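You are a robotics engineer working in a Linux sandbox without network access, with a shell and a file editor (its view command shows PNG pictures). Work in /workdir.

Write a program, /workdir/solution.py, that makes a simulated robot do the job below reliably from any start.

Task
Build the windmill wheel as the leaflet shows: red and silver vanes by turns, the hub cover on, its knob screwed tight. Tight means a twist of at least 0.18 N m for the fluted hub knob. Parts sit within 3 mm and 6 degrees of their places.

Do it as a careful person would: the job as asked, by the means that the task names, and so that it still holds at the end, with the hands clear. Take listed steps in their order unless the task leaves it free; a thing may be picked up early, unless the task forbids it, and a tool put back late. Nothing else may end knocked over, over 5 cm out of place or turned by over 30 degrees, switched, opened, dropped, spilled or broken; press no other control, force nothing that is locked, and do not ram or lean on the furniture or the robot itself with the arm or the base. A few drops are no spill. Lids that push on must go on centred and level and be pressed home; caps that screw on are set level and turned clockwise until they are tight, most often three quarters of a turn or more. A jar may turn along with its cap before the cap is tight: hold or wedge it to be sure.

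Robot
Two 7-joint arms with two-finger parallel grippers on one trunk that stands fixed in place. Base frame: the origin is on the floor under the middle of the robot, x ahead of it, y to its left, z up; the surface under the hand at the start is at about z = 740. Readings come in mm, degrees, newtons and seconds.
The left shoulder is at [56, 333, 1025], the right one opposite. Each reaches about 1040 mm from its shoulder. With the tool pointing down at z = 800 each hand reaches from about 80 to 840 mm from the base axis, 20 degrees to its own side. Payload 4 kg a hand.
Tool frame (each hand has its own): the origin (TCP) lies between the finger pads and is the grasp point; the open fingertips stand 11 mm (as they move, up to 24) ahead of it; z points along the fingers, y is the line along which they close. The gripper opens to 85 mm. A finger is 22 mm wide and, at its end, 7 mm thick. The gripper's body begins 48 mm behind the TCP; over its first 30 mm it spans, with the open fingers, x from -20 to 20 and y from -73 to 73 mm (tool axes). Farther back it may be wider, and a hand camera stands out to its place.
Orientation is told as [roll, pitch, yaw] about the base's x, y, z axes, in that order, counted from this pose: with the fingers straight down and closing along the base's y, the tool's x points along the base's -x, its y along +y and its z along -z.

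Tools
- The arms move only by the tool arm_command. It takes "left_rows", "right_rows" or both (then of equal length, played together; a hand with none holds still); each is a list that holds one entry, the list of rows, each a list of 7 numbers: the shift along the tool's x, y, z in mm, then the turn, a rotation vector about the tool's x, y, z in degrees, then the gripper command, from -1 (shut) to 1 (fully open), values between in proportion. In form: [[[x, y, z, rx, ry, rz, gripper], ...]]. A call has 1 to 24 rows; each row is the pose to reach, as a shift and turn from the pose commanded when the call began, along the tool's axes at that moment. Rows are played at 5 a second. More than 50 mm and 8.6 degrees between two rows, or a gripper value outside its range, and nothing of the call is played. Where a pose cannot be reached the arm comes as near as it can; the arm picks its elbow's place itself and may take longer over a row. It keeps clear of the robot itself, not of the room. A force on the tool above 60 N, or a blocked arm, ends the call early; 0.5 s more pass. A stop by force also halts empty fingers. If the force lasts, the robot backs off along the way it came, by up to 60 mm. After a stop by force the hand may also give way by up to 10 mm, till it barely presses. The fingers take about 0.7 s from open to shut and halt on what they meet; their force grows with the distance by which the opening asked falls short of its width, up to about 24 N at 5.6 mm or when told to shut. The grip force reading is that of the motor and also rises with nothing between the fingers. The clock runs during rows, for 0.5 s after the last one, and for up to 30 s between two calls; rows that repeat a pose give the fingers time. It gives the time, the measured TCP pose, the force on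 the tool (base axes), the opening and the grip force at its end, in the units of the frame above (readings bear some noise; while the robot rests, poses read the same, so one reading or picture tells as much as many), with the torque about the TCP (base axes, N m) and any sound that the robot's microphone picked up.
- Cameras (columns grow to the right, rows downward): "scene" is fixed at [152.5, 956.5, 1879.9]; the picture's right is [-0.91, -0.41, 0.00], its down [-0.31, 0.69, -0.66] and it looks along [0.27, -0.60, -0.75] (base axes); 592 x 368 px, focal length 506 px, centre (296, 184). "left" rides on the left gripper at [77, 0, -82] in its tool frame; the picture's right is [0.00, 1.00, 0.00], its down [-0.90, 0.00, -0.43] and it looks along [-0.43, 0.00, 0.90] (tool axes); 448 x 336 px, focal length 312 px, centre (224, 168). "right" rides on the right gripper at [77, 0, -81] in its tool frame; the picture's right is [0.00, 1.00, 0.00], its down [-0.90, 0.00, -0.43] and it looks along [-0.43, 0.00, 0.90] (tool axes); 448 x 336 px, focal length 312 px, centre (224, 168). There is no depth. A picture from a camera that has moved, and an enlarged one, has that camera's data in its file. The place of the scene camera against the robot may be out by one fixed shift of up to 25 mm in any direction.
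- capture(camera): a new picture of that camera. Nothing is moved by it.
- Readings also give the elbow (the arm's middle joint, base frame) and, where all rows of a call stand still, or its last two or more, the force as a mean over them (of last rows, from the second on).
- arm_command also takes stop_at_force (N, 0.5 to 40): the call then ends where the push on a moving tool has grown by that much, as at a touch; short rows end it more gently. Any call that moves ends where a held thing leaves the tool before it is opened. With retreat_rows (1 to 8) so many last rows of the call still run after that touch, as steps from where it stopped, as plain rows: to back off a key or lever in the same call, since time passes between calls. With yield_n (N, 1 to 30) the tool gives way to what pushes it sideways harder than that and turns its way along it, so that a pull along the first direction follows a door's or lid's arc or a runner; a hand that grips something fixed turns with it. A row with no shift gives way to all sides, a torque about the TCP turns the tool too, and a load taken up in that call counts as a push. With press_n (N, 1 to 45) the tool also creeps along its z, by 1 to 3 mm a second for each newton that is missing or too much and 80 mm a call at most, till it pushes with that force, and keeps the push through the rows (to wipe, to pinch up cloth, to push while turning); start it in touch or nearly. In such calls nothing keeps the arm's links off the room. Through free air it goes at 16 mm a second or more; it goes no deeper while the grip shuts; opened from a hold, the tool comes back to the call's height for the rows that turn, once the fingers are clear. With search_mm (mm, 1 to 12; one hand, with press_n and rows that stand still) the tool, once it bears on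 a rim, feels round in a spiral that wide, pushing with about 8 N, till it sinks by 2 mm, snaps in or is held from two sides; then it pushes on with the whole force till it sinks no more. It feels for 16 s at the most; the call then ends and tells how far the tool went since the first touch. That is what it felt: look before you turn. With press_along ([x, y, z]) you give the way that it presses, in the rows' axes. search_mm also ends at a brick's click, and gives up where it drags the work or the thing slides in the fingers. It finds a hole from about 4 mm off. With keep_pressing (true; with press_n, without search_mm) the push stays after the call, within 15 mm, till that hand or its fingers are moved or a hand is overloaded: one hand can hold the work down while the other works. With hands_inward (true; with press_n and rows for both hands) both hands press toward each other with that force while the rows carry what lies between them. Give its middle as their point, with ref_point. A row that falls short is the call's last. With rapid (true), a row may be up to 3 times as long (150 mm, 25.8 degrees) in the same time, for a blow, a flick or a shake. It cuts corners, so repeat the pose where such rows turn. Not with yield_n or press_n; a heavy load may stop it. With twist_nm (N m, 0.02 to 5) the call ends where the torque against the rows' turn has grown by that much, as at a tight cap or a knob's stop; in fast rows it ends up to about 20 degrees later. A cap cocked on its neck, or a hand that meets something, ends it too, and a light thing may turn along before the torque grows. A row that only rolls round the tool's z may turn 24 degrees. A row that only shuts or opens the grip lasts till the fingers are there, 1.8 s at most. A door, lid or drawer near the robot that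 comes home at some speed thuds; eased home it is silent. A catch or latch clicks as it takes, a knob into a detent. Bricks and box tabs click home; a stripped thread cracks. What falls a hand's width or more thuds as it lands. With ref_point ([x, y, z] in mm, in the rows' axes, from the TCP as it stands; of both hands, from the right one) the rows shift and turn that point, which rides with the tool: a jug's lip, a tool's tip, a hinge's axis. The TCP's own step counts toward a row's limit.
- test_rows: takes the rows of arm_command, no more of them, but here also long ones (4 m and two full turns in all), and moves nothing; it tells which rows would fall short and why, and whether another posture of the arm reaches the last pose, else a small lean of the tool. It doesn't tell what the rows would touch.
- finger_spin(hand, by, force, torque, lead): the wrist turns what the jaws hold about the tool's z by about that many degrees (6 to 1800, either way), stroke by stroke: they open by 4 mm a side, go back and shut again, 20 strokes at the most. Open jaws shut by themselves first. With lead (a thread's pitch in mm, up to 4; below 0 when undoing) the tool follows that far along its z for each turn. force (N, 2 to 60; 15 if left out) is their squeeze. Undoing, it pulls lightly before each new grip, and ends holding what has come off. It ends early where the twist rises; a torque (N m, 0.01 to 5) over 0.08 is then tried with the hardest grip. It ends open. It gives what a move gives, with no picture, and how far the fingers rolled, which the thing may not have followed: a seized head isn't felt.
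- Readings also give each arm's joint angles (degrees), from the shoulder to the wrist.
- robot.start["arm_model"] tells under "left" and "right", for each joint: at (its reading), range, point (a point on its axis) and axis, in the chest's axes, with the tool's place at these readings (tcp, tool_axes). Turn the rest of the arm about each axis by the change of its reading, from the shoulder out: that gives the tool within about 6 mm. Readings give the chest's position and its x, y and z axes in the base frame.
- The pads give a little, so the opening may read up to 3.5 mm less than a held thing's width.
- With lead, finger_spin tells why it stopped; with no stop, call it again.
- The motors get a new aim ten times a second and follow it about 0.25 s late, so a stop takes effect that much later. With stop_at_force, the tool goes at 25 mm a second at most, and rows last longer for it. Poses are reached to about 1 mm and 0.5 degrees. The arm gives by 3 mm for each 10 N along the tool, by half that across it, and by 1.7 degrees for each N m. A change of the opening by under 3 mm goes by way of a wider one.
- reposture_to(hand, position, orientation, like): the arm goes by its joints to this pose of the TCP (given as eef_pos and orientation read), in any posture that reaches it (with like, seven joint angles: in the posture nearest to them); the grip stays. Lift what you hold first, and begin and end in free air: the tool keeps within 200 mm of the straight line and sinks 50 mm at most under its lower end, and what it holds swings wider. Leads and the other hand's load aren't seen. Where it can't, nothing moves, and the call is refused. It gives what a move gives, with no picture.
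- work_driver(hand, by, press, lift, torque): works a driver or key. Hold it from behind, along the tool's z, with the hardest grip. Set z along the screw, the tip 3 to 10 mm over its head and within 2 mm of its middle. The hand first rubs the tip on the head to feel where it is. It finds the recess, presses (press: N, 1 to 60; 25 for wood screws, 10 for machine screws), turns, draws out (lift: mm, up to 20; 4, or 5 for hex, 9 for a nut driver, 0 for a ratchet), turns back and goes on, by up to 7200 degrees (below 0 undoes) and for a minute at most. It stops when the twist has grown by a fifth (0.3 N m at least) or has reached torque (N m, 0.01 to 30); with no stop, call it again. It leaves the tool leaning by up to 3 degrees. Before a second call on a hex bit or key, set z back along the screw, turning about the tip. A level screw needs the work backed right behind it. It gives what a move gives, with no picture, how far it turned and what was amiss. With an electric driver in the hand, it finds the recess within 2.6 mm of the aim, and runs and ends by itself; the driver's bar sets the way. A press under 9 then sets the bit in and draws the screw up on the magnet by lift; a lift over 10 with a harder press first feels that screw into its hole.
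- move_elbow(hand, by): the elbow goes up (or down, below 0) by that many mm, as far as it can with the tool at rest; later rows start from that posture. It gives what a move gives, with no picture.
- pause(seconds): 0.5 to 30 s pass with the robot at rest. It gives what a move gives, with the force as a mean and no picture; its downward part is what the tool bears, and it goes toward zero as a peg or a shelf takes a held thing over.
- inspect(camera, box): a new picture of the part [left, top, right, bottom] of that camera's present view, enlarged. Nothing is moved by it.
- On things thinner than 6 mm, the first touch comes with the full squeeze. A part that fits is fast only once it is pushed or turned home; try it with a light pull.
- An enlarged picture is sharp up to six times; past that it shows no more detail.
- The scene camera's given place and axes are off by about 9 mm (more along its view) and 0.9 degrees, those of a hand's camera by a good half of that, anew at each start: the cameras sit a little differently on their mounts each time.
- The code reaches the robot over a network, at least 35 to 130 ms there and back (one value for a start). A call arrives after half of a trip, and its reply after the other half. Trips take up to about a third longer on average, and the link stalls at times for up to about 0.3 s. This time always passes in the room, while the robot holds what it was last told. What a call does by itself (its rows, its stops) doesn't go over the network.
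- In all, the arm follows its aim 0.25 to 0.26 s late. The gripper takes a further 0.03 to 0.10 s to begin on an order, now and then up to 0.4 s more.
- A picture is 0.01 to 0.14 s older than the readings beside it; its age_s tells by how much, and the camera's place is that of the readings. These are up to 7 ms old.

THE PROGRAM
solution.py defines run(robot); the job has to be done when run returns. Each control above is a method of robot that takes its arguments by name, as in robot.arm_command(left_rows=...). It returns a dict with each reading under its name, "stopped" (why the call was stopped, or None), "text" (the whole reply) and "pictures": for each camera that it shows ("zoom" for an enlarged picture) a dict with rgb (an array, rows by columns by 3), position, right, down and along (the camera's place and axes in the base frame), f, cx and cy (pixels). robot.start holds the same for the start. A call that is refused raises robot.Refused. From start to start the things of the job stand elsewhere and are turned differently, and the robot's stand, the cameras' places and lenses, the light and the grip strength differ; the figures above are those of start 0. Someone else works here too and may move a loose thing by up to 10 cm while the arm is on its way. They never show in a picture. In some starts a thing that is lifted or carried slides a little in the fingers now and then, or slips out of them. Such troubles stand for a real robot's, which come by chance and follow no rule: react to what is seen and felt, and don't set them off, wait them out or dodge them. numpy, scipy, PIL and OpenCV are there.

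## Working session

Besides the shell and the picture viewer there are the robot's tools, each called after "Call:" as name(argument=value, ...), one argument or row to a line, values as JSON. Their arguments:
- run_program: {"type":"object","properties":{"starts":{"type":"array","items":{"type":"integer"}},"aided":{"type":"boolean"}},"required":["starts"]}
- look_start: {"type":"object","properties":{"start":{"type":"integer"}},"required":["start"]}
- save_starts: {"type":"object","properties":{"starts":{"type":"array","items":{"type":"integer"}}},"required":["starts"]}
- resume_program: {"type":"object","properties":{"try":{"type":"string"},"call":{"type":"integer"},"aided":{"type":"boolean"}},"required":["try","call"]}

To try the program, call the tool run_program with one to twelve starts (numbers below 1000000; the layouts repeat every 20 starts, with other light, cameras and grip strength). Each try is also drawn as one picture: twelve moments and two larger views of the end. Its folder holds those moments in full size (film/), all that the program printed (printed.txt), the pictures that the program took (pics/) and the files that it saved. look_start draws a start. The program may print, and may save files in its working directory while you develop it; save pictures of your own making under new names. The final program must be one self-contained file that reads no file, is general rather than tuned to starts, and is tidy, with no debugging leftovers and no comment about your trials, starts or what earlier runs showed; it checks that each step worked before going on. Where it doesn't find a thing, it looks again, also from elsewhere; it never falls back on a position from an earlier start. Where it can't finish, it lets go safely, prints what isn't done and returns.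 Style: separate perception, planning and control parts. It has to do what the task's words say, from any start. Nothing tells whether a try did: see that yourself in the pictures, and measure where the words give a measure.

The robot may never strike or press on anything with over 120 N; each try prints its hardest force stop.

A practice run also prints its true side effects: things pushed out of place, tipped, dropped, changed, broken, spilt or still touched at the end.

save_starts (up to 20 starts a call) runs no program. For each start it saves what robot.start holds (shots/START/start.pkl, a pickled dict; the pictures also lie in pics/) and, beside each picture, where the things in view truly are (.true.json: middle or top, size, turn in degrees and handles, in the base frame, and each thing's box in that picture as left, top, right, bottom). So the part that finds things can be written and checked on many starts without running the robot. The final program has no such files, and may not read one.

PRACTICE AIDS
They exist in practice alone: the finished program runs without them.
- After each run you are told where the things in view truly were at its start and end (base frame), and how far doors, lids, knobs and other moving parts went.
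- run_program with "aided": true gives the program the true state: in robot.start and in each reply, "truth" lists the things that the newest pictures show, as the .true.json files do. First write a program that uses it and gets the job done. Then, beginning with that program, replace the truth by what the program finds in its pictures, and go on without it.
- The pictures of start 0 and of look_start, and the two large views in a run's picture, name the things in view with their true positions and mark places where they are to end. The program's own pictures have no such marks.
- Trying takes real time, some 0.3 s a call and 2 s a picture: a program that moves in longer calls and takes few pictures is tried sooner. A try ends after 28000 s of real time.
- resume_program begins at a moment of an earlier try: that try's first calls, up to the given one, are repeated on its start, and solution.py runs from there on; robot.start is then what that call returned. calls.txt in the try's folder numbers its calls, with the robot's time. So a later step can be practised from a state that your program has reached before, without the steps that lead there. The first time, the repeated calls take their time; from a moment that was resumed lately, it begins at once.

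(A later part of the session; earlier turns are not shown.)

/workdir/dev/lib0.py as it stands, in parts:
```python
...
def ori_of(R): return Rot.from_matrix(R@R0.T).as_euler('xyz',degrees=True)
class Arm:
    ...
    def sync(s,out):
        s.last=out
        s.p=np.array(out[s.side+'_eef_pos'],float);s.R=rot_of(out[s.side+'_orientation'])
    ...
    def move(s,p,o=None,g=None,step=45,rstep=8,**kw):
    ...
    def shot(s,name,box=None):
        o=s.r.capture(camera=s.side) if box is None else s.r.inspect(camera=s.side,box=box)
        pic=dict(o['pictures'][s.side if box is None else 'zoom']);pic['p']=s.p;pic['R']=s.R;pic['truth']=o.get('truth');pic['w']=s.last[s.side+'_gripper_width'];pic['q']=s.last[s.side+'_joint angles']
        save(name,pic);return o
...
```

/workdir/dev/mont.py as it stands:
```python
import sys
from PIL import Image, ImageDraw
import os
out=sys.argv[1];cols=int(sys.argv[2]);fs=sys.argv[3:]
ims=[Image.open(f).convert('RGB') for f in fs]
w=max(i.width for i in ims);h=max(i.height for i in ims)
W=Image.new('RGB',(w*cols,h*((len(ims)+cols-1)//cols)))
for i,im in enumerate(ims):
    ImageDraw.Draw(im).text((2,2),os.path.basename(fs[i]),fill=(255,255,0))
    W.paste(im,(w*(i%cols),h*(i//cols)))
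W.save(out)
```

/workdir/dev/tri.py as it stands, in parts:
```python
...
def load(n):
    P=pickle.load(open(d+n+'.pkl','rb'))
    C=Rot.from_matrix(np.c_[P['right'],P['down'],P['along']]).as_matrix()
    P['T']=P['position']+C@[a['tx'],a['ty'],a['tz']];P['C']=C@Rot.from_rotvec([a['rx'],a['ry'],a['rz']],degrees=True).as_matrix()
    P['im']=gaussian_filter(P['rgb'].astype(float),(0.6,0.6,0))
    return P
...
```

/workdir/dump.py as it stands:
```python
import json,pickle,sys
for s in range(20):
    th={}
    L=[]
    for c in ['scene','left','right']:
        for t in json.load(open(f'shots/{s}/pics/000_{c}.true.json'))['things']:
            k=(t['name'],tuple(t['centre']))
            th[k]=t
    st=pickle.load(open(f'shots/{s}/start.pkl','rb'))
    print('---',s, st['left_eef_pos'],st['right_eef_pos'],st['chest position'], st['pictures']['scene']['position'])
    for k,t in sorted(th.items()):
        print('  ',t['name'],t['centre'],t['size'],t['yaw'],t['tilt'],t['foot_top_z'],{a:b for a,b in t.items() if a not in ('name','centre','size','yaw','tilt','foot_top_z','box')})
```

View /workdir/v/a.png

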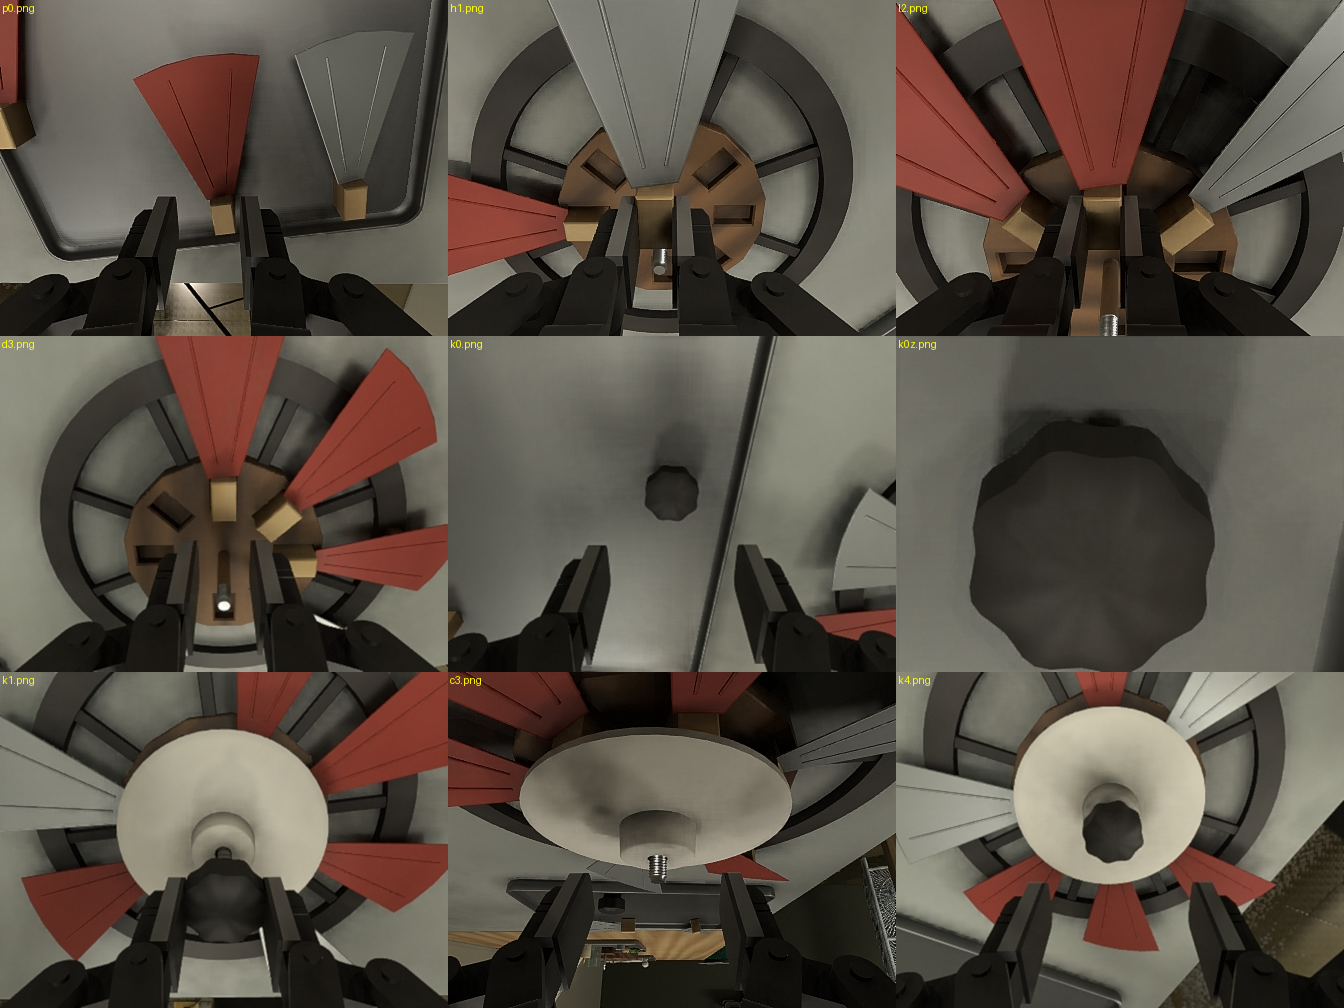

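```bash
cd /workdir && cut -c1-230 runs/007_start4/printed.txt | tail -78; tail -32 runs/007_start4/calls.txt | cut -c1-150; python -c "
import pickle;s=pickle.load(open('shots/0/start.pkl','rb'));m=s['arm_model']['left'];print(m if not isinstance(m,dict) else {k:(v if k!='joints' else [j['range'] for j in v]) for k,v in m.items()})"
```

```text
[574.2  62.2 830.2] [   0.     0.  -179.8] [1.11, 0.18, -0.7] [-0.01, -0.02, 0.03] 33.6 175.7 []
     cover [574.0, 62.0, 811.0] 132.0 0 [801.0, 822.0]
[574.4  62.  827.1] [  -0.1   -0.1 -179.8] [0.75, 0.16, -0.69] [0.01, -0.01, -0.02] 33.6 177.1 []
     cover [574.0, 62.0, 808.0] 132.0 0 [798.0, 818.0]
[574.2  62.  824.1] [  -0.1   -0.1 -179.8] [0.59, 0.01, -0.31] [0.03, -0.01, 0.0] 33.6 178.6 []
     cover [574.0, 62.0, 805.0] 132.0 0 [795.0, 815.0]
[574.3  62.5 821. ] [  -0.1   -0.1 -179.8] [0.25, -0.15, -0.91] [-0.03, -0.01, 0.0] 33.6 180.0 []
     cover [574.0, 62.0, 802.0] 132.0 0 [792.0, 812.0]
[574.4  62.3 819.1] [  -0.1   -0.1 -179.8] [0.46, -0.12, 0.08] [0.01, 0.01, -0.03] 33.6 181.5 []
     cover [574.0, 62.0, 800.0] 132.0 0 [790.0, 810.0]
[574.5  62.4 819. ] [  -0.1    0.  -179.8] [-1.31, -0.89, 4.26] [-0.03, 0.04, -0.02] 33.6 182.9 []
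     cover [574.0, 62.0, 800.0] 132.0 0 [790.0, 810.0]
[574.4  61.8 801.2] [  -0.1    0.  -179.8] [-0.55, -0.36, 4.1] [-0.05, 0.03, 0.02] 33.6 185.7 ['the right tool went since the first touch: [0.0, -0.2, -18.0]', 'stopped in row 10 (right hand): it sank and bears again, or is held f
     cover [574.0, 62.0, 782.0] 132.0 0 [772.0, 792.0]
     frame [575.0, 62.0, 771.0] -16.0 0 [740.0, 803.0]
[575.   62.6 801. ] [  -0.2    0.2 -179.8] [-2.49, -1.82, 8.73] [-0.08, 0.02, -0.03] 33.6 188.4 []
     cover [575.0, 63.0, 782.0] 133.0 0 [772.0, 792.0]
     frame [575.0, 62.0, 771.0] -16.0 0 [740.0, 803.0]
grip 51.7 0.1 [0.0, 0.0, -1.1]
right move [575.   62.6 860. ] None err [ 0.   0.1 -7.1] [0. 0. 0.] [43.8, 56.1, 17.2, 53.1, -14.9, 72.4, -29.3] [-0.4, 0.7, -1.1] 51.7 191.5
     frame [575.0, 62.0, 771.0] -16.0 0 [740.0, 803.0]
     cover [575.0, 63.0, 782.0] 133.0 0 [772.0, 792.0]
right move [575.  42. 825.] [0, -40, 90] err [-0.2 -1.2  0.3] [ 0.1  0.2 -0.1] [22.9, 50.9, 8.1, 85.9, -64.3, 50.3, -62.2] [-0.1, -1.1, 0.5] 51.7 195.1
right move [ 479. -400.  900.] [0, 0, 180] err [ 2.9 -0.8  1.4] [ 0.  -0.1  0.2] [0.9, 25.4, 14.7, 103.3, -8.0, 52.1, 17.6] [0.6, 0.2, -0.4] 51.7 198.9
left move [644. 311. 850.] [0, 0, 180] err [ 2.2 -1.   0.7] [ 0.3  0.2 -0. ] [11.0, 48.1, 17.9, 71.1, -14.4, 63.1, 7.9] [0.2, -0.6, 0.0] 50.8 200.8
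     knob [644.0, 311.0, 756.0] -117.0 0 [744.0, 768.0]
left move [644. 311. 810.] [0, 0, 180] err [-0.3 -0.4  1.1] [-0.2 -0.3 -0. ] [10.3, 50.3, 16.6, 74.5, -15.5, 57.0, 9.1] [0.0, -0.2, 0.0] 50.8 202.0
left move [644. 311. 778.] None err [-1.7  1.3 -0.7] [0. 0. 0.] [9.7, 53.0, 15.8, 76.0, -16.1, 52.9, 9.8] [0.2, -0.8, 0.1] 50.8 204.0
grip 32.0 31.0 [0.0, -0.2, 0.4]
left move [644. 311. 850.] None err [-0.4  0.2 -0.3] [ 0.   0.  -0.1] [10.9, 47.5, 18.0, 72.6, -15.3, 61.9, 8.9] [-0.7, -0.5, -0.5] 32.0 207.1
left move [575.  62. 855.] [0, 0, 180] err [ 1.5  0.8 -1.4] [-0.2  0.  -0.1] [36.8, 47.1, 18.9, 72.8, -15.8, 62.4, -16.2] [-0.7, -0.1, 0.5] 32.0 209.0
     frame [575.0, 62.0, 771.0] -16.0 0 [740.0, 803.0]
     knob [578.0, 63.0, 833.0] -117.0 0 [820.0, 845.0]
left move [573.5  61.8 842. ] [0, 0, 180] err [-0.6 -0.8  0.3] [-0.1  0.  -0.1] [37.2, 47.7, 18.7, 73.9, -15.9, 60.9, -16.4] [0.1, -0.5, -0.4] 32.0 210.5
   stopped stopped in row 14 (left hand): the force on the tool changed by as much as was asked; the commanded pose now lies on the row's line, as far along as the tool got ["stopped in row 14 (left hand): the force on the tool ch
left move [573.5  61.8 825. ] None err [-0.2 -0.5  7.7] [ 0.1 -0.   0.1] [37.1, 48.4, 18.5, 74.4, -16.0, 59.7, -16.2] [0.7, 0.0, 1.1] 32.0 214.2
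[573.3  61.3 832.7]
     knob [574.0, 61.0, 811.0] -117.0 0 [799.0, 823.0]
[573.3  61.3 832.7] [  0.   0. 180.] [0.13, 1.02, 4.12] [0.04, 0.06, 0.01] 32.0 215.8 []
     knob [574.0, 61.0, 811.0] -117.0 0 [799.0, 823.0]
[573.9  62.3 832.4] [ -0.2  -0.2 116.6] [-0.9, 3.0, 4.3] [-0.01, -0.03, 0.01] 32.0 218.2 []
     knob [574.0, 61.0, 811.0] 180.0 0 [799.0, 823.0]
     frame [574.0, 61.0, 771.0] -16.0 0 [740.0, 803.0]
[574.5  61.7 832. ] [-0.2 -0.1 52.4] [1.1, 2.6, 4.4] [0.09, -0.04, 0.02] 32.0 220.6 []
     knob [574.0, 61.0, 811.0] 115.0 0 [799.0, 823.0]
     frame [574.0, 61.0, 771.0] -16.0 0 [740.0, 803.0]
[574.   60.3 831.7] [  0.   -0.3 -11.8] [0.4, -0.8, 4.6] [-0.14, -0.05, 0.04] 32.0 223.0 []
     knob [573.0, 60.0, 811.0] 51.0 0 [799.0, 823.0]
     frame [573.0, 60.0, 771.0] -16.0 0 [740.0, 803.0]
[556.4  73.2 816.4] [ -2.5   4.4 -64.2] [1.8, 0.9, 3.5] [0.08, -0.16, -0.02] 30.9 225.3 ['left hand out of reach, approached as far as the arm can: row 7 (row 7: joint 7 at its end (1 is at the shoulder); short by 0.0 mm and 1.0 d
     knob [558.0, 70.0, 811.0] 10.0 0 [799.0, 823.0]
     frame [558.0, 70.0, 771.0] -15.0 0 [740.0, 803.0]
[556.1  72.9 816.5] [ -2.5   4.4 -64.3] [-0.68, -0.26, -1.51] [0.03, -0.17, -0.03] 30.9 226.8 ['stops so far: 1, the hardest at 65 N']
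     knob [558.0, 69.0, 811.0] 9.0 0 [799.0, 823.0]
     frame [558.0, 69.0, 772.0] -15.0 0 [740.0, 803.0]
[556.3  72.8 816.4] [ -2.5   4.4 -64.2] [-0.69, -0.62, -0.87] [0.06, -0.19, -0.01] 30.9 228.3 ['stops so far: 1, the hardest at 65 N']
     knob [558.0, 69.0, 811.0] 9.0 0 [799.0, 823.0]
     frame [558.0, 69.0, 771.0] -15.0 0 [740.0, 803.0]
[559.1  73.5 816.5] [  2.7  -4.5 115.6] [0.03, -0.02, 0.2] [0.0, 0.0, 0.0] 45.6 274.9 ['stops so far: 1, the hardest at 65 N', 'fingers rolled: 360.0', 'strokes: 4']
     knob [560.0, 72.0, 809.0] 7.0 0 [797.0, 821.0]
     frame [560.0, 72.0, 771.0] -34.0 0 [740.0, 803.0]
[559.2  74.7 816.3] [  2.8  -4.5 116.1] [-0.12, 0.08, 0.26] [-0.03, -0.01, 0.0] 45.6 312.1 ['stops so far: 1, the hardest at 65 N', 'fingers rolled: 360.0', 'strokes: 4']
     knob [560.0, 75.0, 808.0] 8.0 0 [796.0, 820.0]
     frame [560.0, 75.0, 771.0] -39.0 0 [740.0, 803.0]
[561.1  74.5 817.5] [  2.6  -4.6 115.9] [-0.09, -0.08, 0.1] [0.01, -0.01, 0.0] 45.6 349.2 ['stops so far: 1, the hardest at 65 N', 'fingers rolled: 360.0', 'strokes: 4']
     knob [561.0, 75.0, 807.0] 7.0 0 [795.0, 819.0]
     frame [561.0, 75.0, 771.0] -45.0 0 [740.0, 803.0]
[561.5  75.3 815.9] [  2.7  -4.7 115.8] [-0.12, -0.03, -0.1] [0.0, 0.02, 0.01] 45.6 384.8 ['stops so far: 1, the hardest at 65 N', 'fingers rolled: 360.0', 'strokes: 4']
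     knob [561.0, 75.0, 806.0] 7.0 0 [794.0, 818.0]
     frame [561.0, 75.0, 771.0] -49.0 0 [740.0, 803.0]
[563.7  77.9 816. ] [  2.6  -4.6 115.8] [0.02, -0.12, 0.24] [-0.02, 0.02, 0.01] 45.6 422.8 ['stops so far: 1, the hardest at 65 N', 'fingers rolled: 360.0', 'strokes: 4']
     knob [563.0, 79.0, 804.0] 8.0 0 [792.0, 816.0]
     frame [563.0, 79.0, 771.0] -66.0 0 [740.0, 803.0]
[565.8  80.2 816.3] [  2.8  -4.4 116.1] [-0.06, 0.02, -0.28] [-0.01, 0.0, 0.01] 45.6 461.2 ['stops so far: 1, the hardest at 65 N', 'fingers rolled: 360.0', 'strokes: 4']
     knob [565.0, 79.0, 804.0] 12.0 0 [792.0, 816.0]
     frame [565.0, 79.0, 771.0] 164.0 0 [740.0, 803.0]
   stopped None ['stops so far: 1, the hardest at 65 N']
left move [565.8  80.2 880. ] None err [-0.6 -1.  -0.6] [0. 0. 0.] [20.8, 47.2, -11.8, 67.2, 9.3, 71.8, 31.2] [0.8, -0.3, -0.3] 55.4 463.0
122 191.5 s arm_command
123 191.6 s capture
124 195.1 s arm_command
125 195.2 s capture
126 195.5 s inspect
127 198.9 s arm_command
128 200.8 s arm_command
129 200.9 s capture
130 202.0 s arm_command
131 204.0 s arm_command
132 205.3 s arm_command
133 207.1 s arm_command
134 209.0 s arm_command
135 209.2 s capture
136 210.5 s arm_command
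137 210.6 s capture
138 214.2 s arm_command
139 215.8 s arm_command
140 218.2 s arm_command
141 220.6 s arm_command
142 223.0 s arm_command
143 225.3 s arm_command
144 226.8 s arm_command
145 228.3 s arm_command
146 274.9 s finger_spin
147 312.1 s finger_spin
148 349.2 s finger_spin
149 384.8 s finger_spin
150 422.8 s finger_spin
151 461.2 s finger_spin
152 463.0 s arm_command
153 463.2 s capture
{'at': [-50.86, 5.85, -3.26, 97.31, 0.34, 76.85, -132.47], 'range': [[-175.0, 175.0], [-126.0, 126.0], [-175.0, 175.0], [2.0, 145.0], [-175.0, 175.0], [-117.0, 117.0], [-175.0, 175.0]], 'point': [[60.0, 330.0, -128.4], [55.8, 333.4, 0.0], [64.4, 354.0, 209.3], [82.7, 366.4, 418.6], [224.4, 511.8, 371.2], [294.2, 587.8, 347.1], [294.3, 587.6, 179.7]], 'axis': [[0.0, 0.0, -1.0], [-0.7756, 0.6313, 0.0], [0.0643, 0.079, 0.9948], [-0.7386, 0.6742, -0.0058], [0.6575, 0.7183, -0.2275], [-0.7377, 0.6752, -0.0001], [0.0001, 0.0, -1.0]], 'slides': [False, False, False, False, False, False, False], 'tcp': [294.3, 587.6, 37.6], 'tool_axes': [[-1.0, 0.0, -0.0001], [0.0, 1.0, 0.0], [0.0001, 0.0, -1.0]]}
```

```bash
cd /workdir && cat dev/leaf.py; python dump.py | grep -E "^---|leaf|frame|knob|cover" | cut -c1-100; python dump.py | awk '{print $1,$2,$3}' | grep -v -- --- | sed 's/\[.*//' | sort | uniq -c
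```

```text
exec(open('src/1_geometry.py').read())
import pickle
P=pickle.load(open('runs/002_start4/leaf.pkl','rb'))
from PIL import Image
im=np.array(Image.open('v/leaf.png'))
H=cv2.getPerspectiveTransform(np.float32([[82,147],[1199,144],[1225,948],[32,960]]),np.float32([[0,0],[1260,0],[1260,891],[0,891]]))
o=cv2.warpPerspective(im,H,(1260,891))
for x in range(0,1260,150): cv2.putText(o,str(x//3),(x,885),0,.5,(255,255,0));cv2.line(o,(x,860),(x,890),(255,255,0))
cv2.imwrite('v/a.png',o[...,::-1])
--- 0 [294.4, 587.4, 1062.4] [439.3, -135.7, 1080.4] [-0.0, 0.0, 1024.7] [ 152.5  956.5 1879.9]
   fluted hub knob [645.0, 187.0, 754.0] [32.0, 32.0, 24.0] -113.0 16 [737.0, 772.0] {}
   windmill hub cover [733.0, -327.0, 755.0] [120.0, 120.0, 20.0] 90.0 0 [745.0, 765.0] {}
   windmill wheel frame [579.0, 12.0, 771.0] [246.0, 246.0, 63.0] -84.0 0 [740.0, 803.0] {}
--- 1 [480.7, 402.6, 1023.9] [374.8, -32.2, 1061.3] [-0.0, 0.1, 1024.8] [ -54.7 1382.  1954.5]
   fluted hub knob [613.0, 325.0, 756.0] [32.0, 32.0, 24.0] -110.0 0 [744.0, 768.0] {}
   windmill hub cover [616.0, -238.0, 754.0] [120.0, 120.0, 20.0] -4.0 0 [744.0, 764.0] {}
   windmill wheel frame [565.0, 91.0, 771.0] [246.0, 246.0, 63.0] 91.0 0 [740.0, 803.0] {}
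--- 2 [498.1, 217.2, 1013.6] [428.9, -165.6, 1082.3] [0.0, -0.2, 1024.6] [ 220.3  790.  1424. ]
   fluted hub knob [687.0, 232.0, 756.0] [32.0, 32.0, 24.0] 114.0 0 [744.0, 768.0] {}
   windmill hub cover [681.0, -270.0, 754.0] [120.0, 120.0, 20.0] -180.0 0 [744.0, 764.0] {}
   windmill wheel frame [597.0, 33.0, 771.0] [246.0, 246.0, 63.0] -176.0 0 [740.0, 803.0] {}
--- 3 [434.2, 150.9, 1069.0] [494.3, -226.4, 1059.8] [-0.1, -0.0, 1024.7] [-194.3  882.1 2204.5]
   fluted hub knob [679.0, 162.0, 756.0] [32.0, 32.0, 24.0] -93.0 0 [744.0, 768.0] {}
   windmill hub cover [690.0, -422.0, 754.0] [120.0, 120.0, 20.0] 82.0 0 [744.0, 764.0] {}
   windmill wheel frame [664.0, -94.0, 771.0] [246.0, 246.0, 63.0] -174.0 0 [740.0, 803.0] {}
--- 4 [479.0, 256.4, 1075.5] [444.8, -115.7, 1088.0] [-0.1, -0.1, 1024.7] [ 123.   784.9 1396.7]
   fluted hub knob [644.0, 311.0, 756.0] [32.0, 32.0, 24.0] -117.0 0 [744.0, 768.0] {}
   windmill hub cover [687.0, -280.0, 754.0] [120.0, 120.0, 20.0] 132.0 0 [744.0, 764.0] {}
   windmill wheel frame [579.0, 61.0, 771.0] [246.0, 246.0, 63.0] -16.0 0 [740.0, 803.0] {}
--- 5 [542.7, 218.6, 986.0] [490.4, -234.3, 983.0] [-0.0, 0.1, 1024.7] [ 404.8 -756.9 1532.6]
   fluted hub knob [699.0, 191.0, 756.0] [32.0, 32.0, 24.0] 124.0 0 [744.0, 768.0] {}
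   windmill hub cover [744.0, -363.0, 754.0] [120.0, 120.0, 20.0] 65.0 0 [744.0, 764.0] {}
   windmill wheel frame [609.0, -26.0, 771.0] [246.0, 246.0, 63.0] 105.0 0 [740.0, 803.0] {}
--- 6 [488.0, 239.2, 1055.2] [529.0, -124.1, 1025.2] [0.1, -0.0, 1024.9] [ 179.  -232.3 2147.8]
   fluted hub knob [566.0, 190.0, 752.0] [32.0, 32.0, 24.0] 75.0 0 [740.0, 764.0] {}
   windmill hub cover [668.0, -297.0, 754.0] [120.0, 120.0, 20.0] -156.0 0 [744.0, 764.0] {}
   windmill leaflet [921.0, -14.0, 873.0] [420.0, 193.0, 265.0] -101.0 0 [740.0, 1005.0] {}
   windmill wheel frame [603.0, 10.0, 771.0] [246.0, 246.0, 63.0] -88.0 0 [740.0, 803.0] {}
--- 7 [549.1, 302.9, 993.6] [450.6, -90.9, 1077.8] [-0.0, 0.3, 1024.8] [ 212.8 -592.4 1538.7]
   fluted hub knob [797.0, 237.0, 752.0] [32.0, 32.0, 24.0] 89.0 0 [740.0, 764.0] {}
   windmill hub cover [664.0, -224.0, 754.0] [120.0, 120.0, 20.0] 80.0 0 [744.0, 764.0] {}
   windmill wheel frame [588.0, 35.0, 771.0] [246.0, 246.0, 63.0] 101.0 0 [740.0, 803.0] {}
--- 8 [510.1, 187.3, 1021.1] [515.8, -170.9, 1027.3] [0.2, -0.2, 1024.8] [ 430.7 -808.9 1481.8]
   fluted hub knob [730.0, 227.0, 752.0] [32.0, 32.0, 24.0] 103.0 0 [740.0, 764.0] {}
   windmill hub cover [599.0, -316.0, 754.0] [120.0, 120.0, 20.0] -6.0 0 [744.0, 764.0] {}
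   windmill leaflet [869.0, -137.0, 873.0] [420.0, 193.0, 265.0] -78.0 0 [740.0, 1005.0] {}
   windmill wheel frame [512.0, -32.0, 771.0] [246.0, 246.0, 63.0] 1.0 0 [740.0, 803.0] {}
--- 9 [515.2, 172.5, 1045.2] [494.7, -225.7, 993.0] [-0.1, -0.0, 1024.8] [-453.3 1335.2 2281.3]
   fluted hub knob [690.0, 210.0, 756.0] [32.0, 32.0, 24.0] -131.0 0 [744.0, 768.0] {}
   windmill hub cover [749.0, -329.0, 754.0] [120.0, 120.0, 20.0] 113.0 0 [744.0, 764.0] {}
   windmill wheel frame [662.0, -32.0, 771.0] [246.0, 246.0, 63.0] -92.0 0 [740.0, 803.0] {}
--- 10 [505.8, 199.3, 1010.2] [512.3, -182.1, 990.9] [-0.1, -0.1, 1024.8] [ 251.8  724.3 1464.6]
   fluted hub knob [665.0, 185.0, 756.0] [32.0, 32.0, 24.0] -34.0 0 [744.0, 768.0] {}
   windmill hub cover [597.0, -307.0, 754.0] [120.0, 120.0, 20.0] 0.0 0 [744.0, 764.0] {}
   windmill leaflet [831.0, 73.0, 873.0] [420.0, 193.0, 265.0] -89.0 0 [740.0, 1005.0] {}
   windmill wheel frame [535.0, -43.0, 771.0] [246.0, 246.0, 63.0] -91.0 0 [740.0, 803.0] {}
--- 11 [443.8, 120.5, 1054.4] [550.0, -300.8, 985.3] [-0.2, 0.1, 1024.8] [ 265.7  615.8 1487.4]
   fluted hub knob [874.0, 26.0, 752.0] [32.0, 32.0, 24.0] -15.0 0 [740.0, 764.0] {}
   windmill hub cover [815.0, -367.0, 754.0] [120.0, 120.0, 20.0] 1.0 0 [744.0, 764.0] {}
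   windmill wheel frame [715.0, -80.0, 771.0] [246.0, 246.0, 63.0] -90.0 0 [740.0, 803.0] {}
--- 12 [522.7, 147.8, 999.9] [492.5, -230.5, 1054.7] [0.1, 0.2, 1024.9] [ 372.8 -779.2 1401. ]
   fluted hub knob [757.0, 132.0, 756.0] [32.0, 32.0, 24.0] -76.0 0 [744.0, 768.0] {}
   windmill hub cover [745.0, -443.0, 754.0] [120.0, 120.0, 20.0] -6.0 0 [744.0, 764.0] {}
   windmill wheel frame [720.0, -82.0, 771.0] [246.0, 246.0, 63.0] -93.0 0 [740.0, 803.0] {}
--- 13 [445.3, 113.7, 1082.0] [419.6, -188.6, 1068.0] [-0.1, -0.0, 1024.9] [ 390.  -929.8 1456.9]
   fluted hub knob [834.0, 187.0, 756.0] [32.0, 32.0, 24.0] -57.0 0 [744.0, 768.0] {}
   windmill hub cover [770.0, -451.0, 754.0] [120.0, 120.0, 20.0] -5.0 0 [744.0, 764.0] {}
   windmill wheel frame [637.0, -107.0, 771.0] [246.0, 246.0, 63.0] 172.0 0 [740.0, 803.0] {}
--- 14 [503.3, 205.2, 1011.7] [512.3, -181.8, 995.3] [0.0, -0.0, 1024.7] [ 131.6 -724.  1997.6]
   fluted hub knob [566.0, 247.0, 756.0] [32.0, 32.0, 24.0] 161.0 0 [744.0, 768.0] {}
   windmill hub cover [636.0, -393.0, 754.0] [120.0, 120.0, 20.0] 101.0 0 [744.0, 764.0] {}
   windmill leaflet [879.0, 55.0, 873.0] [420.0, 193.0, 265.0] -89.0 0 [740.0, 1005.0] {}
   windmill wheel frame [586.0, -19.0, 771.0] [246.0, 246.0, 63.0] 16.0 0 [740.0, 803.0] {}
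--- 15 [433.0, 328.8, 1065.7] [447.0, -107.3, 1043.0] [-0.0, 0.0, 1024.6] [ 507.5  894.  1543.3]
   fluted hub knob [729.0, 290.0, 756.0] [32.0, 32.0, 24.0] -122.0 0 [744.0, 768.0] {}
   windmill hub cover [677.0, -263.0, 754.0] [120.0, 120.0, 20.0] -5.0 0 [744.0, 764.0] {}
   windmill wheel frame [554.0, 83.0, 771.0] [246.0, 246.0, 63.0] -179.0 0 [740.0, 803.0] {}
--- 16 [520.7, 349.5, 1016.3] [507.7, -193.6, 1008.8] [-0.0, 0.0, 1024.6] [-884.8 1240.8 1970.4]
   fluted hub knob [748.0, 116.0, 752.0] [32.0, 32.0, 24.0] 76.0 0 [740.0, 764.0] {}
   windmill hub cover [661.0, -227.0, 754.0] [120.0, 120.0, 20.0] 11.0 0 [744.0, 764.0] {}
   windmill wheel frame [566.0, 43.0, 771.0] [246.0, 246.0, 63.0] -173.0 0 [740.0, 803.0] {}
--- 17 [492.3, 230.1, 1052.2] [499.6, -214.0, 1035.6] [0.1, -0.1, 1024.9] [ 138.9 1197.  1990.2]
   fluted hub knob [708.0, 151.0, 752.0] [32.0, 32.0, 24.0] 32.0 0 [740.0, 764.0] {}
   windmill hub cover [700.0, -309.0, 754.0] [120.0, 120.0, 20.0] 177.0 0 [744.0, 764.0] {}
   windmill wheel frame [620.0, -22.0, 771.0] [246.0, 246.0, 63.0] -91.0 0 [740.0, 803.0] {}
--- 18 [488.8, 392.7, 1086.6] [375.9, -18.8, 1056.7] [-0.0, 0.0, 1024.9] [ 163.9 -863.8 1778.9]
   fluted hub knob [703.0, 354.0, 756.0] [32.0, 32.0, 24.0] -109.0 0 [744.0, 768.0] {}
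   windmill hub cover [627.0, -259.0, 754.0] [120.0, 120.0, 20.0] 78.0 0 [744.0, 764.0] {}
   windmill wheel frame [520.0, 125.0, 771.0] [246.0, 246.0, 63.0] -97.0 0 [740.0, 803.0] {}
--- 19 [462.8, 422.9, 1017.9] [376.1, -3.0, 1026.6] [-0.0, -0.1, 1024.6] [ 266.2 -632.5 1538.5]
   fluted hub knob [621.0, 398.0, 756.0] [32.0, 32.0, 24.0] -71.0 0 [744.0, 768.0] {}
   windmill hub cover [538.0, -169.0, 754.0] [120.0, 120.0, 20.0] 96.0 0 [744.0, 764.0] {}
   windmill wheel frame [473.0, 137.0, 771.0] [246.0, 246.0, 63.0] -93.0 0 [740.0, 803.0] {}
     20 fluted hub knob
     80 red windmill vane
     80 silver windmill vane
     20 windmill hub cover
      4 windmill leaflet 
     19 windmill parts tray
     19 windmill vane tray
     20 windmill wheel frame
```

```bash
cd /workdir && python dev/mont.py v/a.png 4 $(for s in 0 1 3 5 7 9 10 11 12 13 14 15 16 17 18 19; do echo shots/$s/pics/000_right.png; done)
```

```text
(no output)
```

View /workdir/v/a.png

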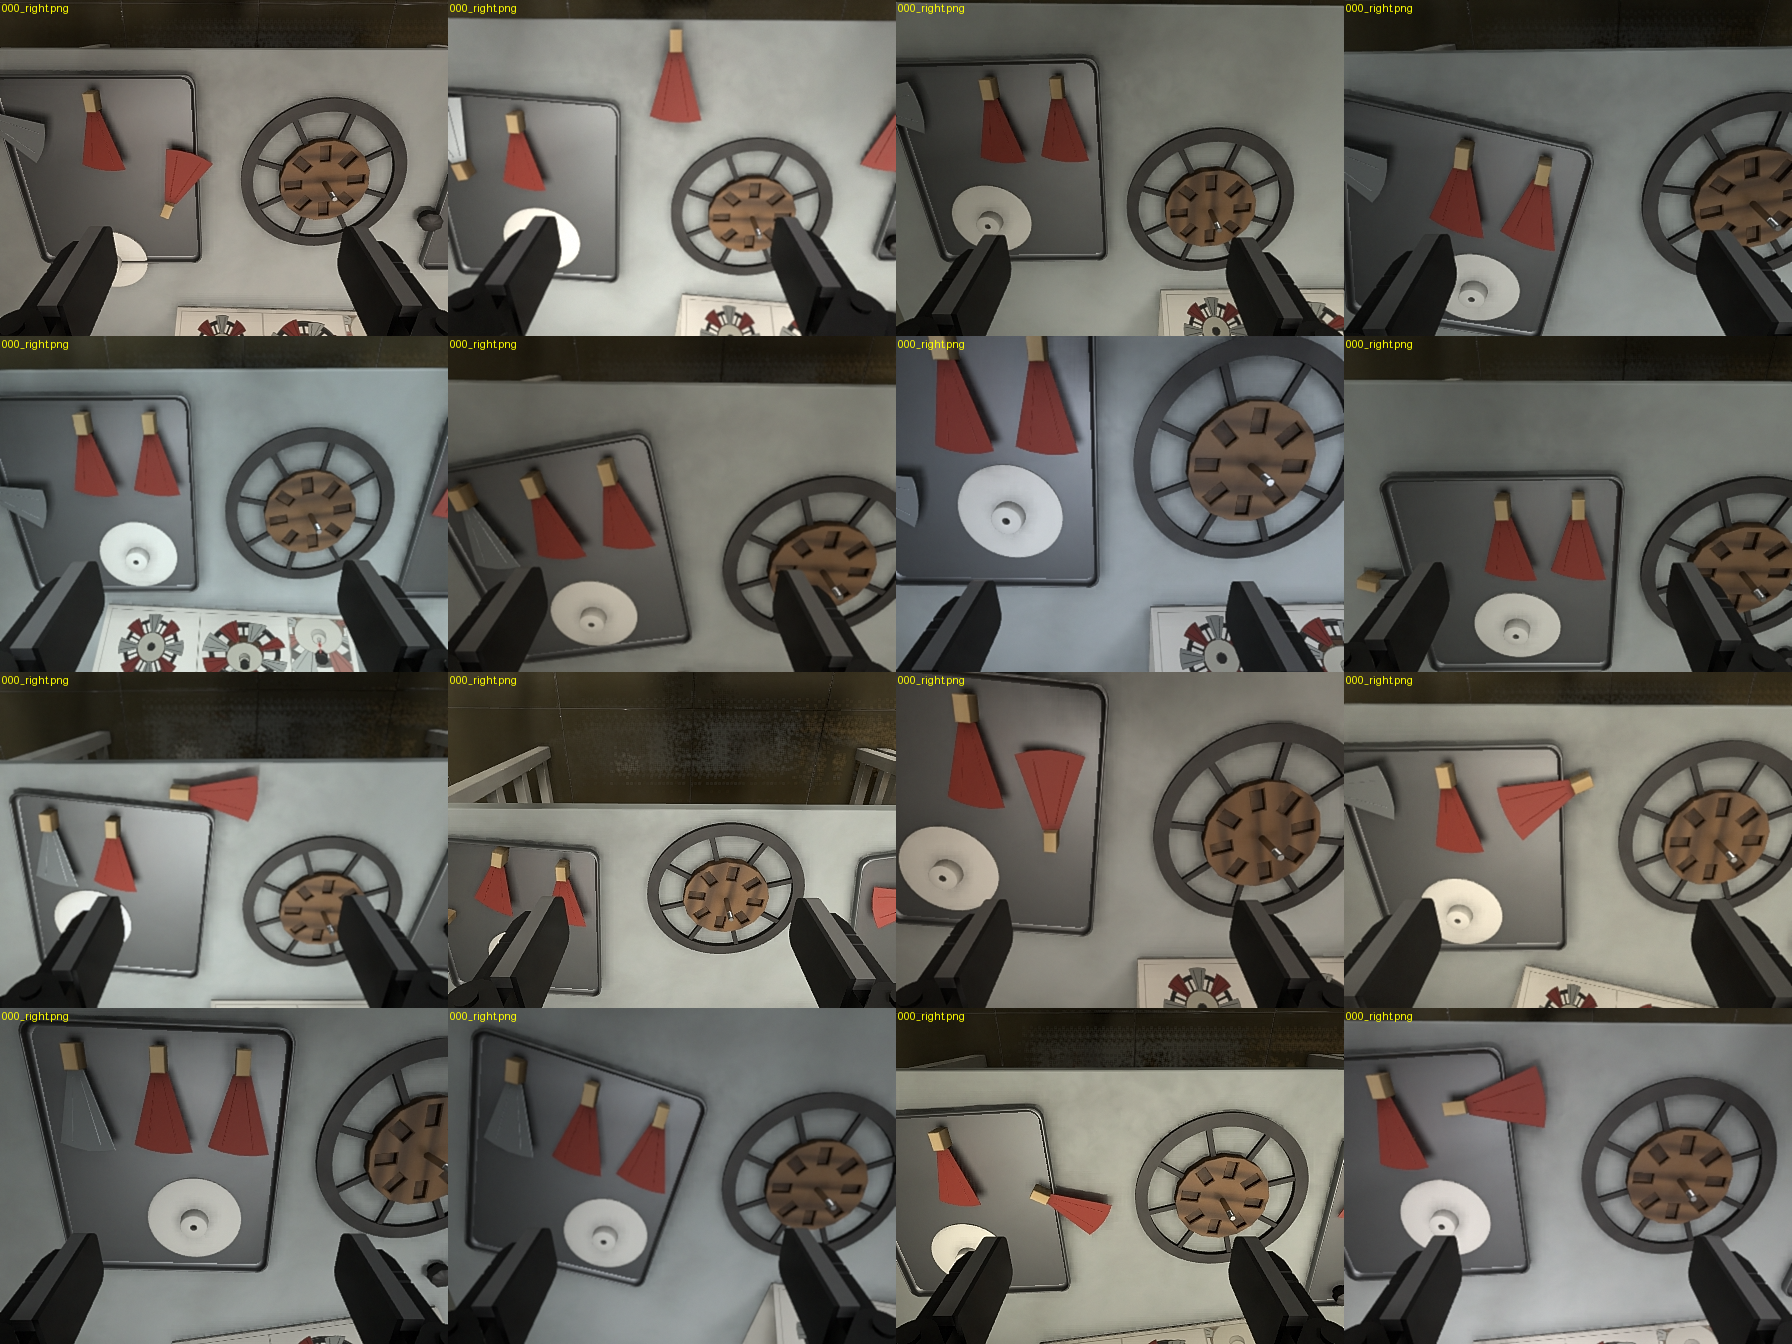

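```bash
cd /workdir && cp dev/lib0.py solution.py && cat >> solution.py <<'EOF'
def run(robot):
    np.set_printoptions(precision=2,suppress=True)
    L=Arm(robot,'left');R=Arm(robot,'right');R.g=-1;L.g=-1
    def get(o,name):
        for t in o['truth']:
            if t['name'].endswith(name): print('    ',name,t['centre'],t['yaw'],t['tilt'],t['foot_top_z']);return np.array(t['centre']),t['yaw']
    def show(A,o): print(A.side,A.p,ori_of(A.R),o.get(A.side+'_mean force',o[A.side+'_contact_force']),o[A.side+'_torque'],o[A.side+'_gripper_width'],o['time'],'R',o['right_contact_force'],[l[:90] for l in o['text'].split('\n') if not l.startswith(('left_','right_','chest','time','left joints','right joints'))])
    def raw(A,rows,**k):
        o=robot.arm_command(**{A.side+'_rows':[[list(r)+([A.g] if len(r)==6 else []) for r in rows]]},**k);A.sync(o);show(A,o);return o
    o=L.shot('a0');W,wy=get(o,'frame')
    L.g=.1;o=raw(L,[[0]*6]);get(o,'knob')
    o=raw(L,[[0]*6]*5);get(o,'knob');L.shot('a1')
    a=np.radians(-128.5);h=np.array([np.cos(a),np.sin(a),0]);t=np.radians(40)
    z=-h*np.sin(t)-[0,0,np.cos(t)];x=-h*np.cos(t)+[0,0,np.sin(t)];Q=np.c_[x,np.cross(z,x),z]
    P=np.array([W[0],W[1],748])+114*h+11*x-24*z
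    R.move(P+[0,0,100]+60*h,ori_of(Q));R.move(P+[0,0,25],ori_of(Q),step=15);R.shot('r0')
    R.move(P-[0,0,6],ori_of(Q),step=2,stop_at_force=4)
    o=raw(R,[[0]*6]*5,press_n=15,press_along=[float(v) for v in Q.T@[0,0,-1]],keep_pressing=True);R.shot('r1')
    L.shot('a2')
    o=raw(L,[[0,0,0,0,0,-20*k] for k in range(1,8)])
    for i in range(16):
        L.g=-1;o=raw(L,[[0]*6])
        if i==0: o=raw(L,[[0,0,0,0,0,7.5*k] for k in range(1,25)],press_n=5,twist_nm=.12)
        else: o=raw(L,[[0,0,0,0,0,7.5*k] for k in range(1,25)],twist_nm=.12)
        get(o,'knob');get(o,'frame')
        if o['stopped']: break
        L.g=.1;o=raw(L,[[0]*6]);o=raw(L,[[0,0,0,0,0,-22.5*k] for k in range(1,9)])
    R.shot('r2')
    for i in range(30):
        o=raw(L,[[0,0,0,0,0,2]]*2);get(o,'knob');get(o,'frame')
        if abs(o['left_torque'][2])>1.6: break
    L.g=.1;o=raw(L,[[0]*6]);L.move(L.p+[0,0,60],step=10);L.shot('a3')
    raw(R,[[0]*6]*2);R.move(R.p+[0,0,40],step=5)
EOF
```

```text
(no output)
```

Call:
resume_program(
  try="007_start4",
  call=139,
  aided=true,
)

```text
start 4: the program ran to its end; ended at 414 s after 98 calls; force stops 0; side effects: none; picture: runs/008_start4/film.png
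truly, at the start (base frame, mm): windmill wheel frame middle [579.0, 61.0, 771.0], turned -16.0 degrees; silver windmill vane middle [529.0, 535.0, 756.0], turned 92.0 degrees; red windmill vane middle [526.0, 332.0, 756.0], turned -6.0 degrees; silver windmill vane middle [535.0, 415.0, 756.0], turned -6.0 degrees; red windmill vane middle [585.0, -157.0, 756.0], turned 3.0 degrees; silver windmill vane middle [691.0, 482.0, 756.0], turned -6.0 degrees; red windmill vane middle [682.0, 399.0, 756.0], turned -6.0 degrees; silver windmill vane middle [536.0, -363.0, 756.0], turned 8.0 degrees; red windmill vane middle [524.0, -280.0, 756.0], turned 8.0 degrees; windmill hub cover middle [687.0, -280.0, 754.0], turned 132.0 degrees; fluted hub knob middle [644.0, 311.0, 756.0], turned -117.0 degrees; windmill vane tray middle [613.0, 407.0, 747.0], turned -96.0 degrees; windmill parts tray middle [602.0, -269.0, 747.0], turned -82.0 degrees
truly, at the end (base frame, mm): windmill wheel frame middle [575.0, 63.0, 771.0], turned -16.0 degrees; silver windmill vane middle [529.0, 535.0, 756.0], turned 92.0 degrees; red windmill vane middle [661.0, 38.0, 760.0], turned -16.0 degrees; silver windmill vane middle [598.0, 149.0, 760.0], turned 75.0 degrees; red windmill vane middle [551.0, -24.0, 760.0], turned -106.0 degrees; silver windmill vane middle [691.0, 482.0, 756.0], turned -6.0 degrees; red windmill vane middle [531.0, 141.0, 760.0], turned 119.0 degrees; silver windmill vane middle [497.0, 19.0, 760.0], turned -151.0 degrees; red windmill vane middle [619.0, -15.0, 760.0], turned -60.0 degrees; windmill hub cover middle [575.0, 63.0, 782.0], turned 133.0 degrees; fluted hub knob middle [575.0, 63.0, 804.0], turned -167.0 degrees; windmill parts tray middle [602.0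, -269.0, 747.0], turned -82.0 degrees; windmill leaflet middle [948.0, 100.0, 873.0], turned -90.0 degrees; windmill vane tray middle [613.0, 407.0, 747.0], turned -96.0 degrees
-1.4, 16.2] []
     knob [575.0, 62.0, 804.0] -165.0 0 [792.0, 816.0]
     frame [575.0, 62.0, 771.0] -16.0 0 [740.0, 803.0]
left [575.1  63.7 828.8] [  0.4   0.  -98.9] [3.2, 0.5, 0.4] [-0.05, -0.22, 0.55] 31.8 400.0 R [-1.9, -1.3, 15.5] []
     knob [575.0, 62.0, 804.0] -166.0 0 [792.0, 816.0]
     frame [575.0, 62.0, 771.0] -16.0 0 [740.0, 803.0]
left [575.   63.3 828.8] [   0.5    0.2 -101.1] [3.7, -1.0, 0.4] [-0.03, -0.34, 0.5] 32.2 401.0 R [-2.1, -1.7, 15.7] []
     knob [575.0, 62.0, 804.0] -166.0 0 [792.0, 816.0]
     frame [575.0, 62.0, 771.0] -16.0 0 [740.0, 803.0]
left [575.1  63.5 828.8] [   0.4    0.2 -103.3] [4.7, -1.2, -0.1] [-0.06, -0.06, 0.5] 32.2 402.1 R [-2.6, -1.3, 15.6] []
     knob [575.0, 62.0, 804.0] -166.0 0 [792.0, 816.0]
     frame [575.0, 62.0, 771.0] -16.0 0 [740.0, 803.0]
left [575.1  63.6 828.6] [   0.3    0.1 -105.5] [4.2, 1.7, 0.2] [-0.01, 0.0, 0.36] 32.2 403.1 R [-2.1, -2.0, 15.6] []
     knob [575.0, 63.0, 804.0] -166.0 0 [792.0, 816.0]
     frame [575.0, 63.0, 771.0] -16.0 0 [740.0, 803.0]
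left [575.3  63.8 828.5] [   0.4    0.2 -107.4] [3.2, 1.5, 0.9] [0.06, -0.01, 0.42] 32.2 404.2 R [-2.7, -0.6, 14.3] []
     knob [575.0, 63.0, 804.0] -166.0 0 [792.0, 816.0]
     frame [575.0, 63.0, 771.0] -16.0 0 [740.0, 803.0]
left [575.3  63.8 828.5] [   0.4    0.5 -109.3] [5.4, 1.0, 0.1] [-0.02, -0.11, 0.45] 32.2 405.3 R [-2.7, -1.4, 16.6] []
     knob [575.0, 63.0, 804.0] -166.0 0 [792.0, 816.0]
     frame [575.0, 63.0, 771.0] -16.0 0 [740.0, 803.0]
left [575.3  63.6 828.5] [   0.4    0.2 -111.3] [3.7, -0.1, 0.5] [0.13, 0.09, 0.28] 32.2 406.3 R [-2.0, -0.8, 14.3] []
     knob [575.0, 63.0, 804.0] -167.0 0 [792.0, 816.0]
     frame [575.0, 63.0, 771.0] -16.0 0 [740.0, 803.0]
left [575.1  63.4 828.6] [   0.4    0.3 -113.4] [2.5, 0.0, -0.2] [-0.01, -0.26, 0.27] 31.6 407.4 R [-1.5, -1.9, 14.7] []
     knob [575.0, 63.0, 804.0] -167.0 0 [792.0, 816.0]
     frame [575.0, 63.0, 771.0] -16.0 0 [740.0, 803.0]
left [573.7  63.2 828.7] [   0.2    0.3 -114.2] [1.1, 0.24, -0.02] [0.04, 0.02, 0.0] 47.4 408.4 R [-2.0, -1.1, 14.9] []
left move [573.7  63.2 888.7] None err [-0.2  0.3  0.7] [-0.   0.   0.1] [59.0, 62.2, 77.9, 72.2, -59.9, 87.6, -56.2] [-0.2, 0.4, 0.3] 47.4 410.3
right [499.5 -32.3 773.1] [   0.4   40.8 -128.2] [-1.49, -1.21, 14.65] [0.05, -0.07, -0.01] 0.1 411.6 R [-1.3, -1.1, 15.0] []
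right move [499.5 -32.3 813.1] None err [-0.6 -0.8 -6.9] [-0.3  0.6 -0.1] [-8.1, 51.6, -46.6, 125.3, -28.2, -25.2, 67.0] [0.9, -0.6, 0.0] 0.1 413.8
```

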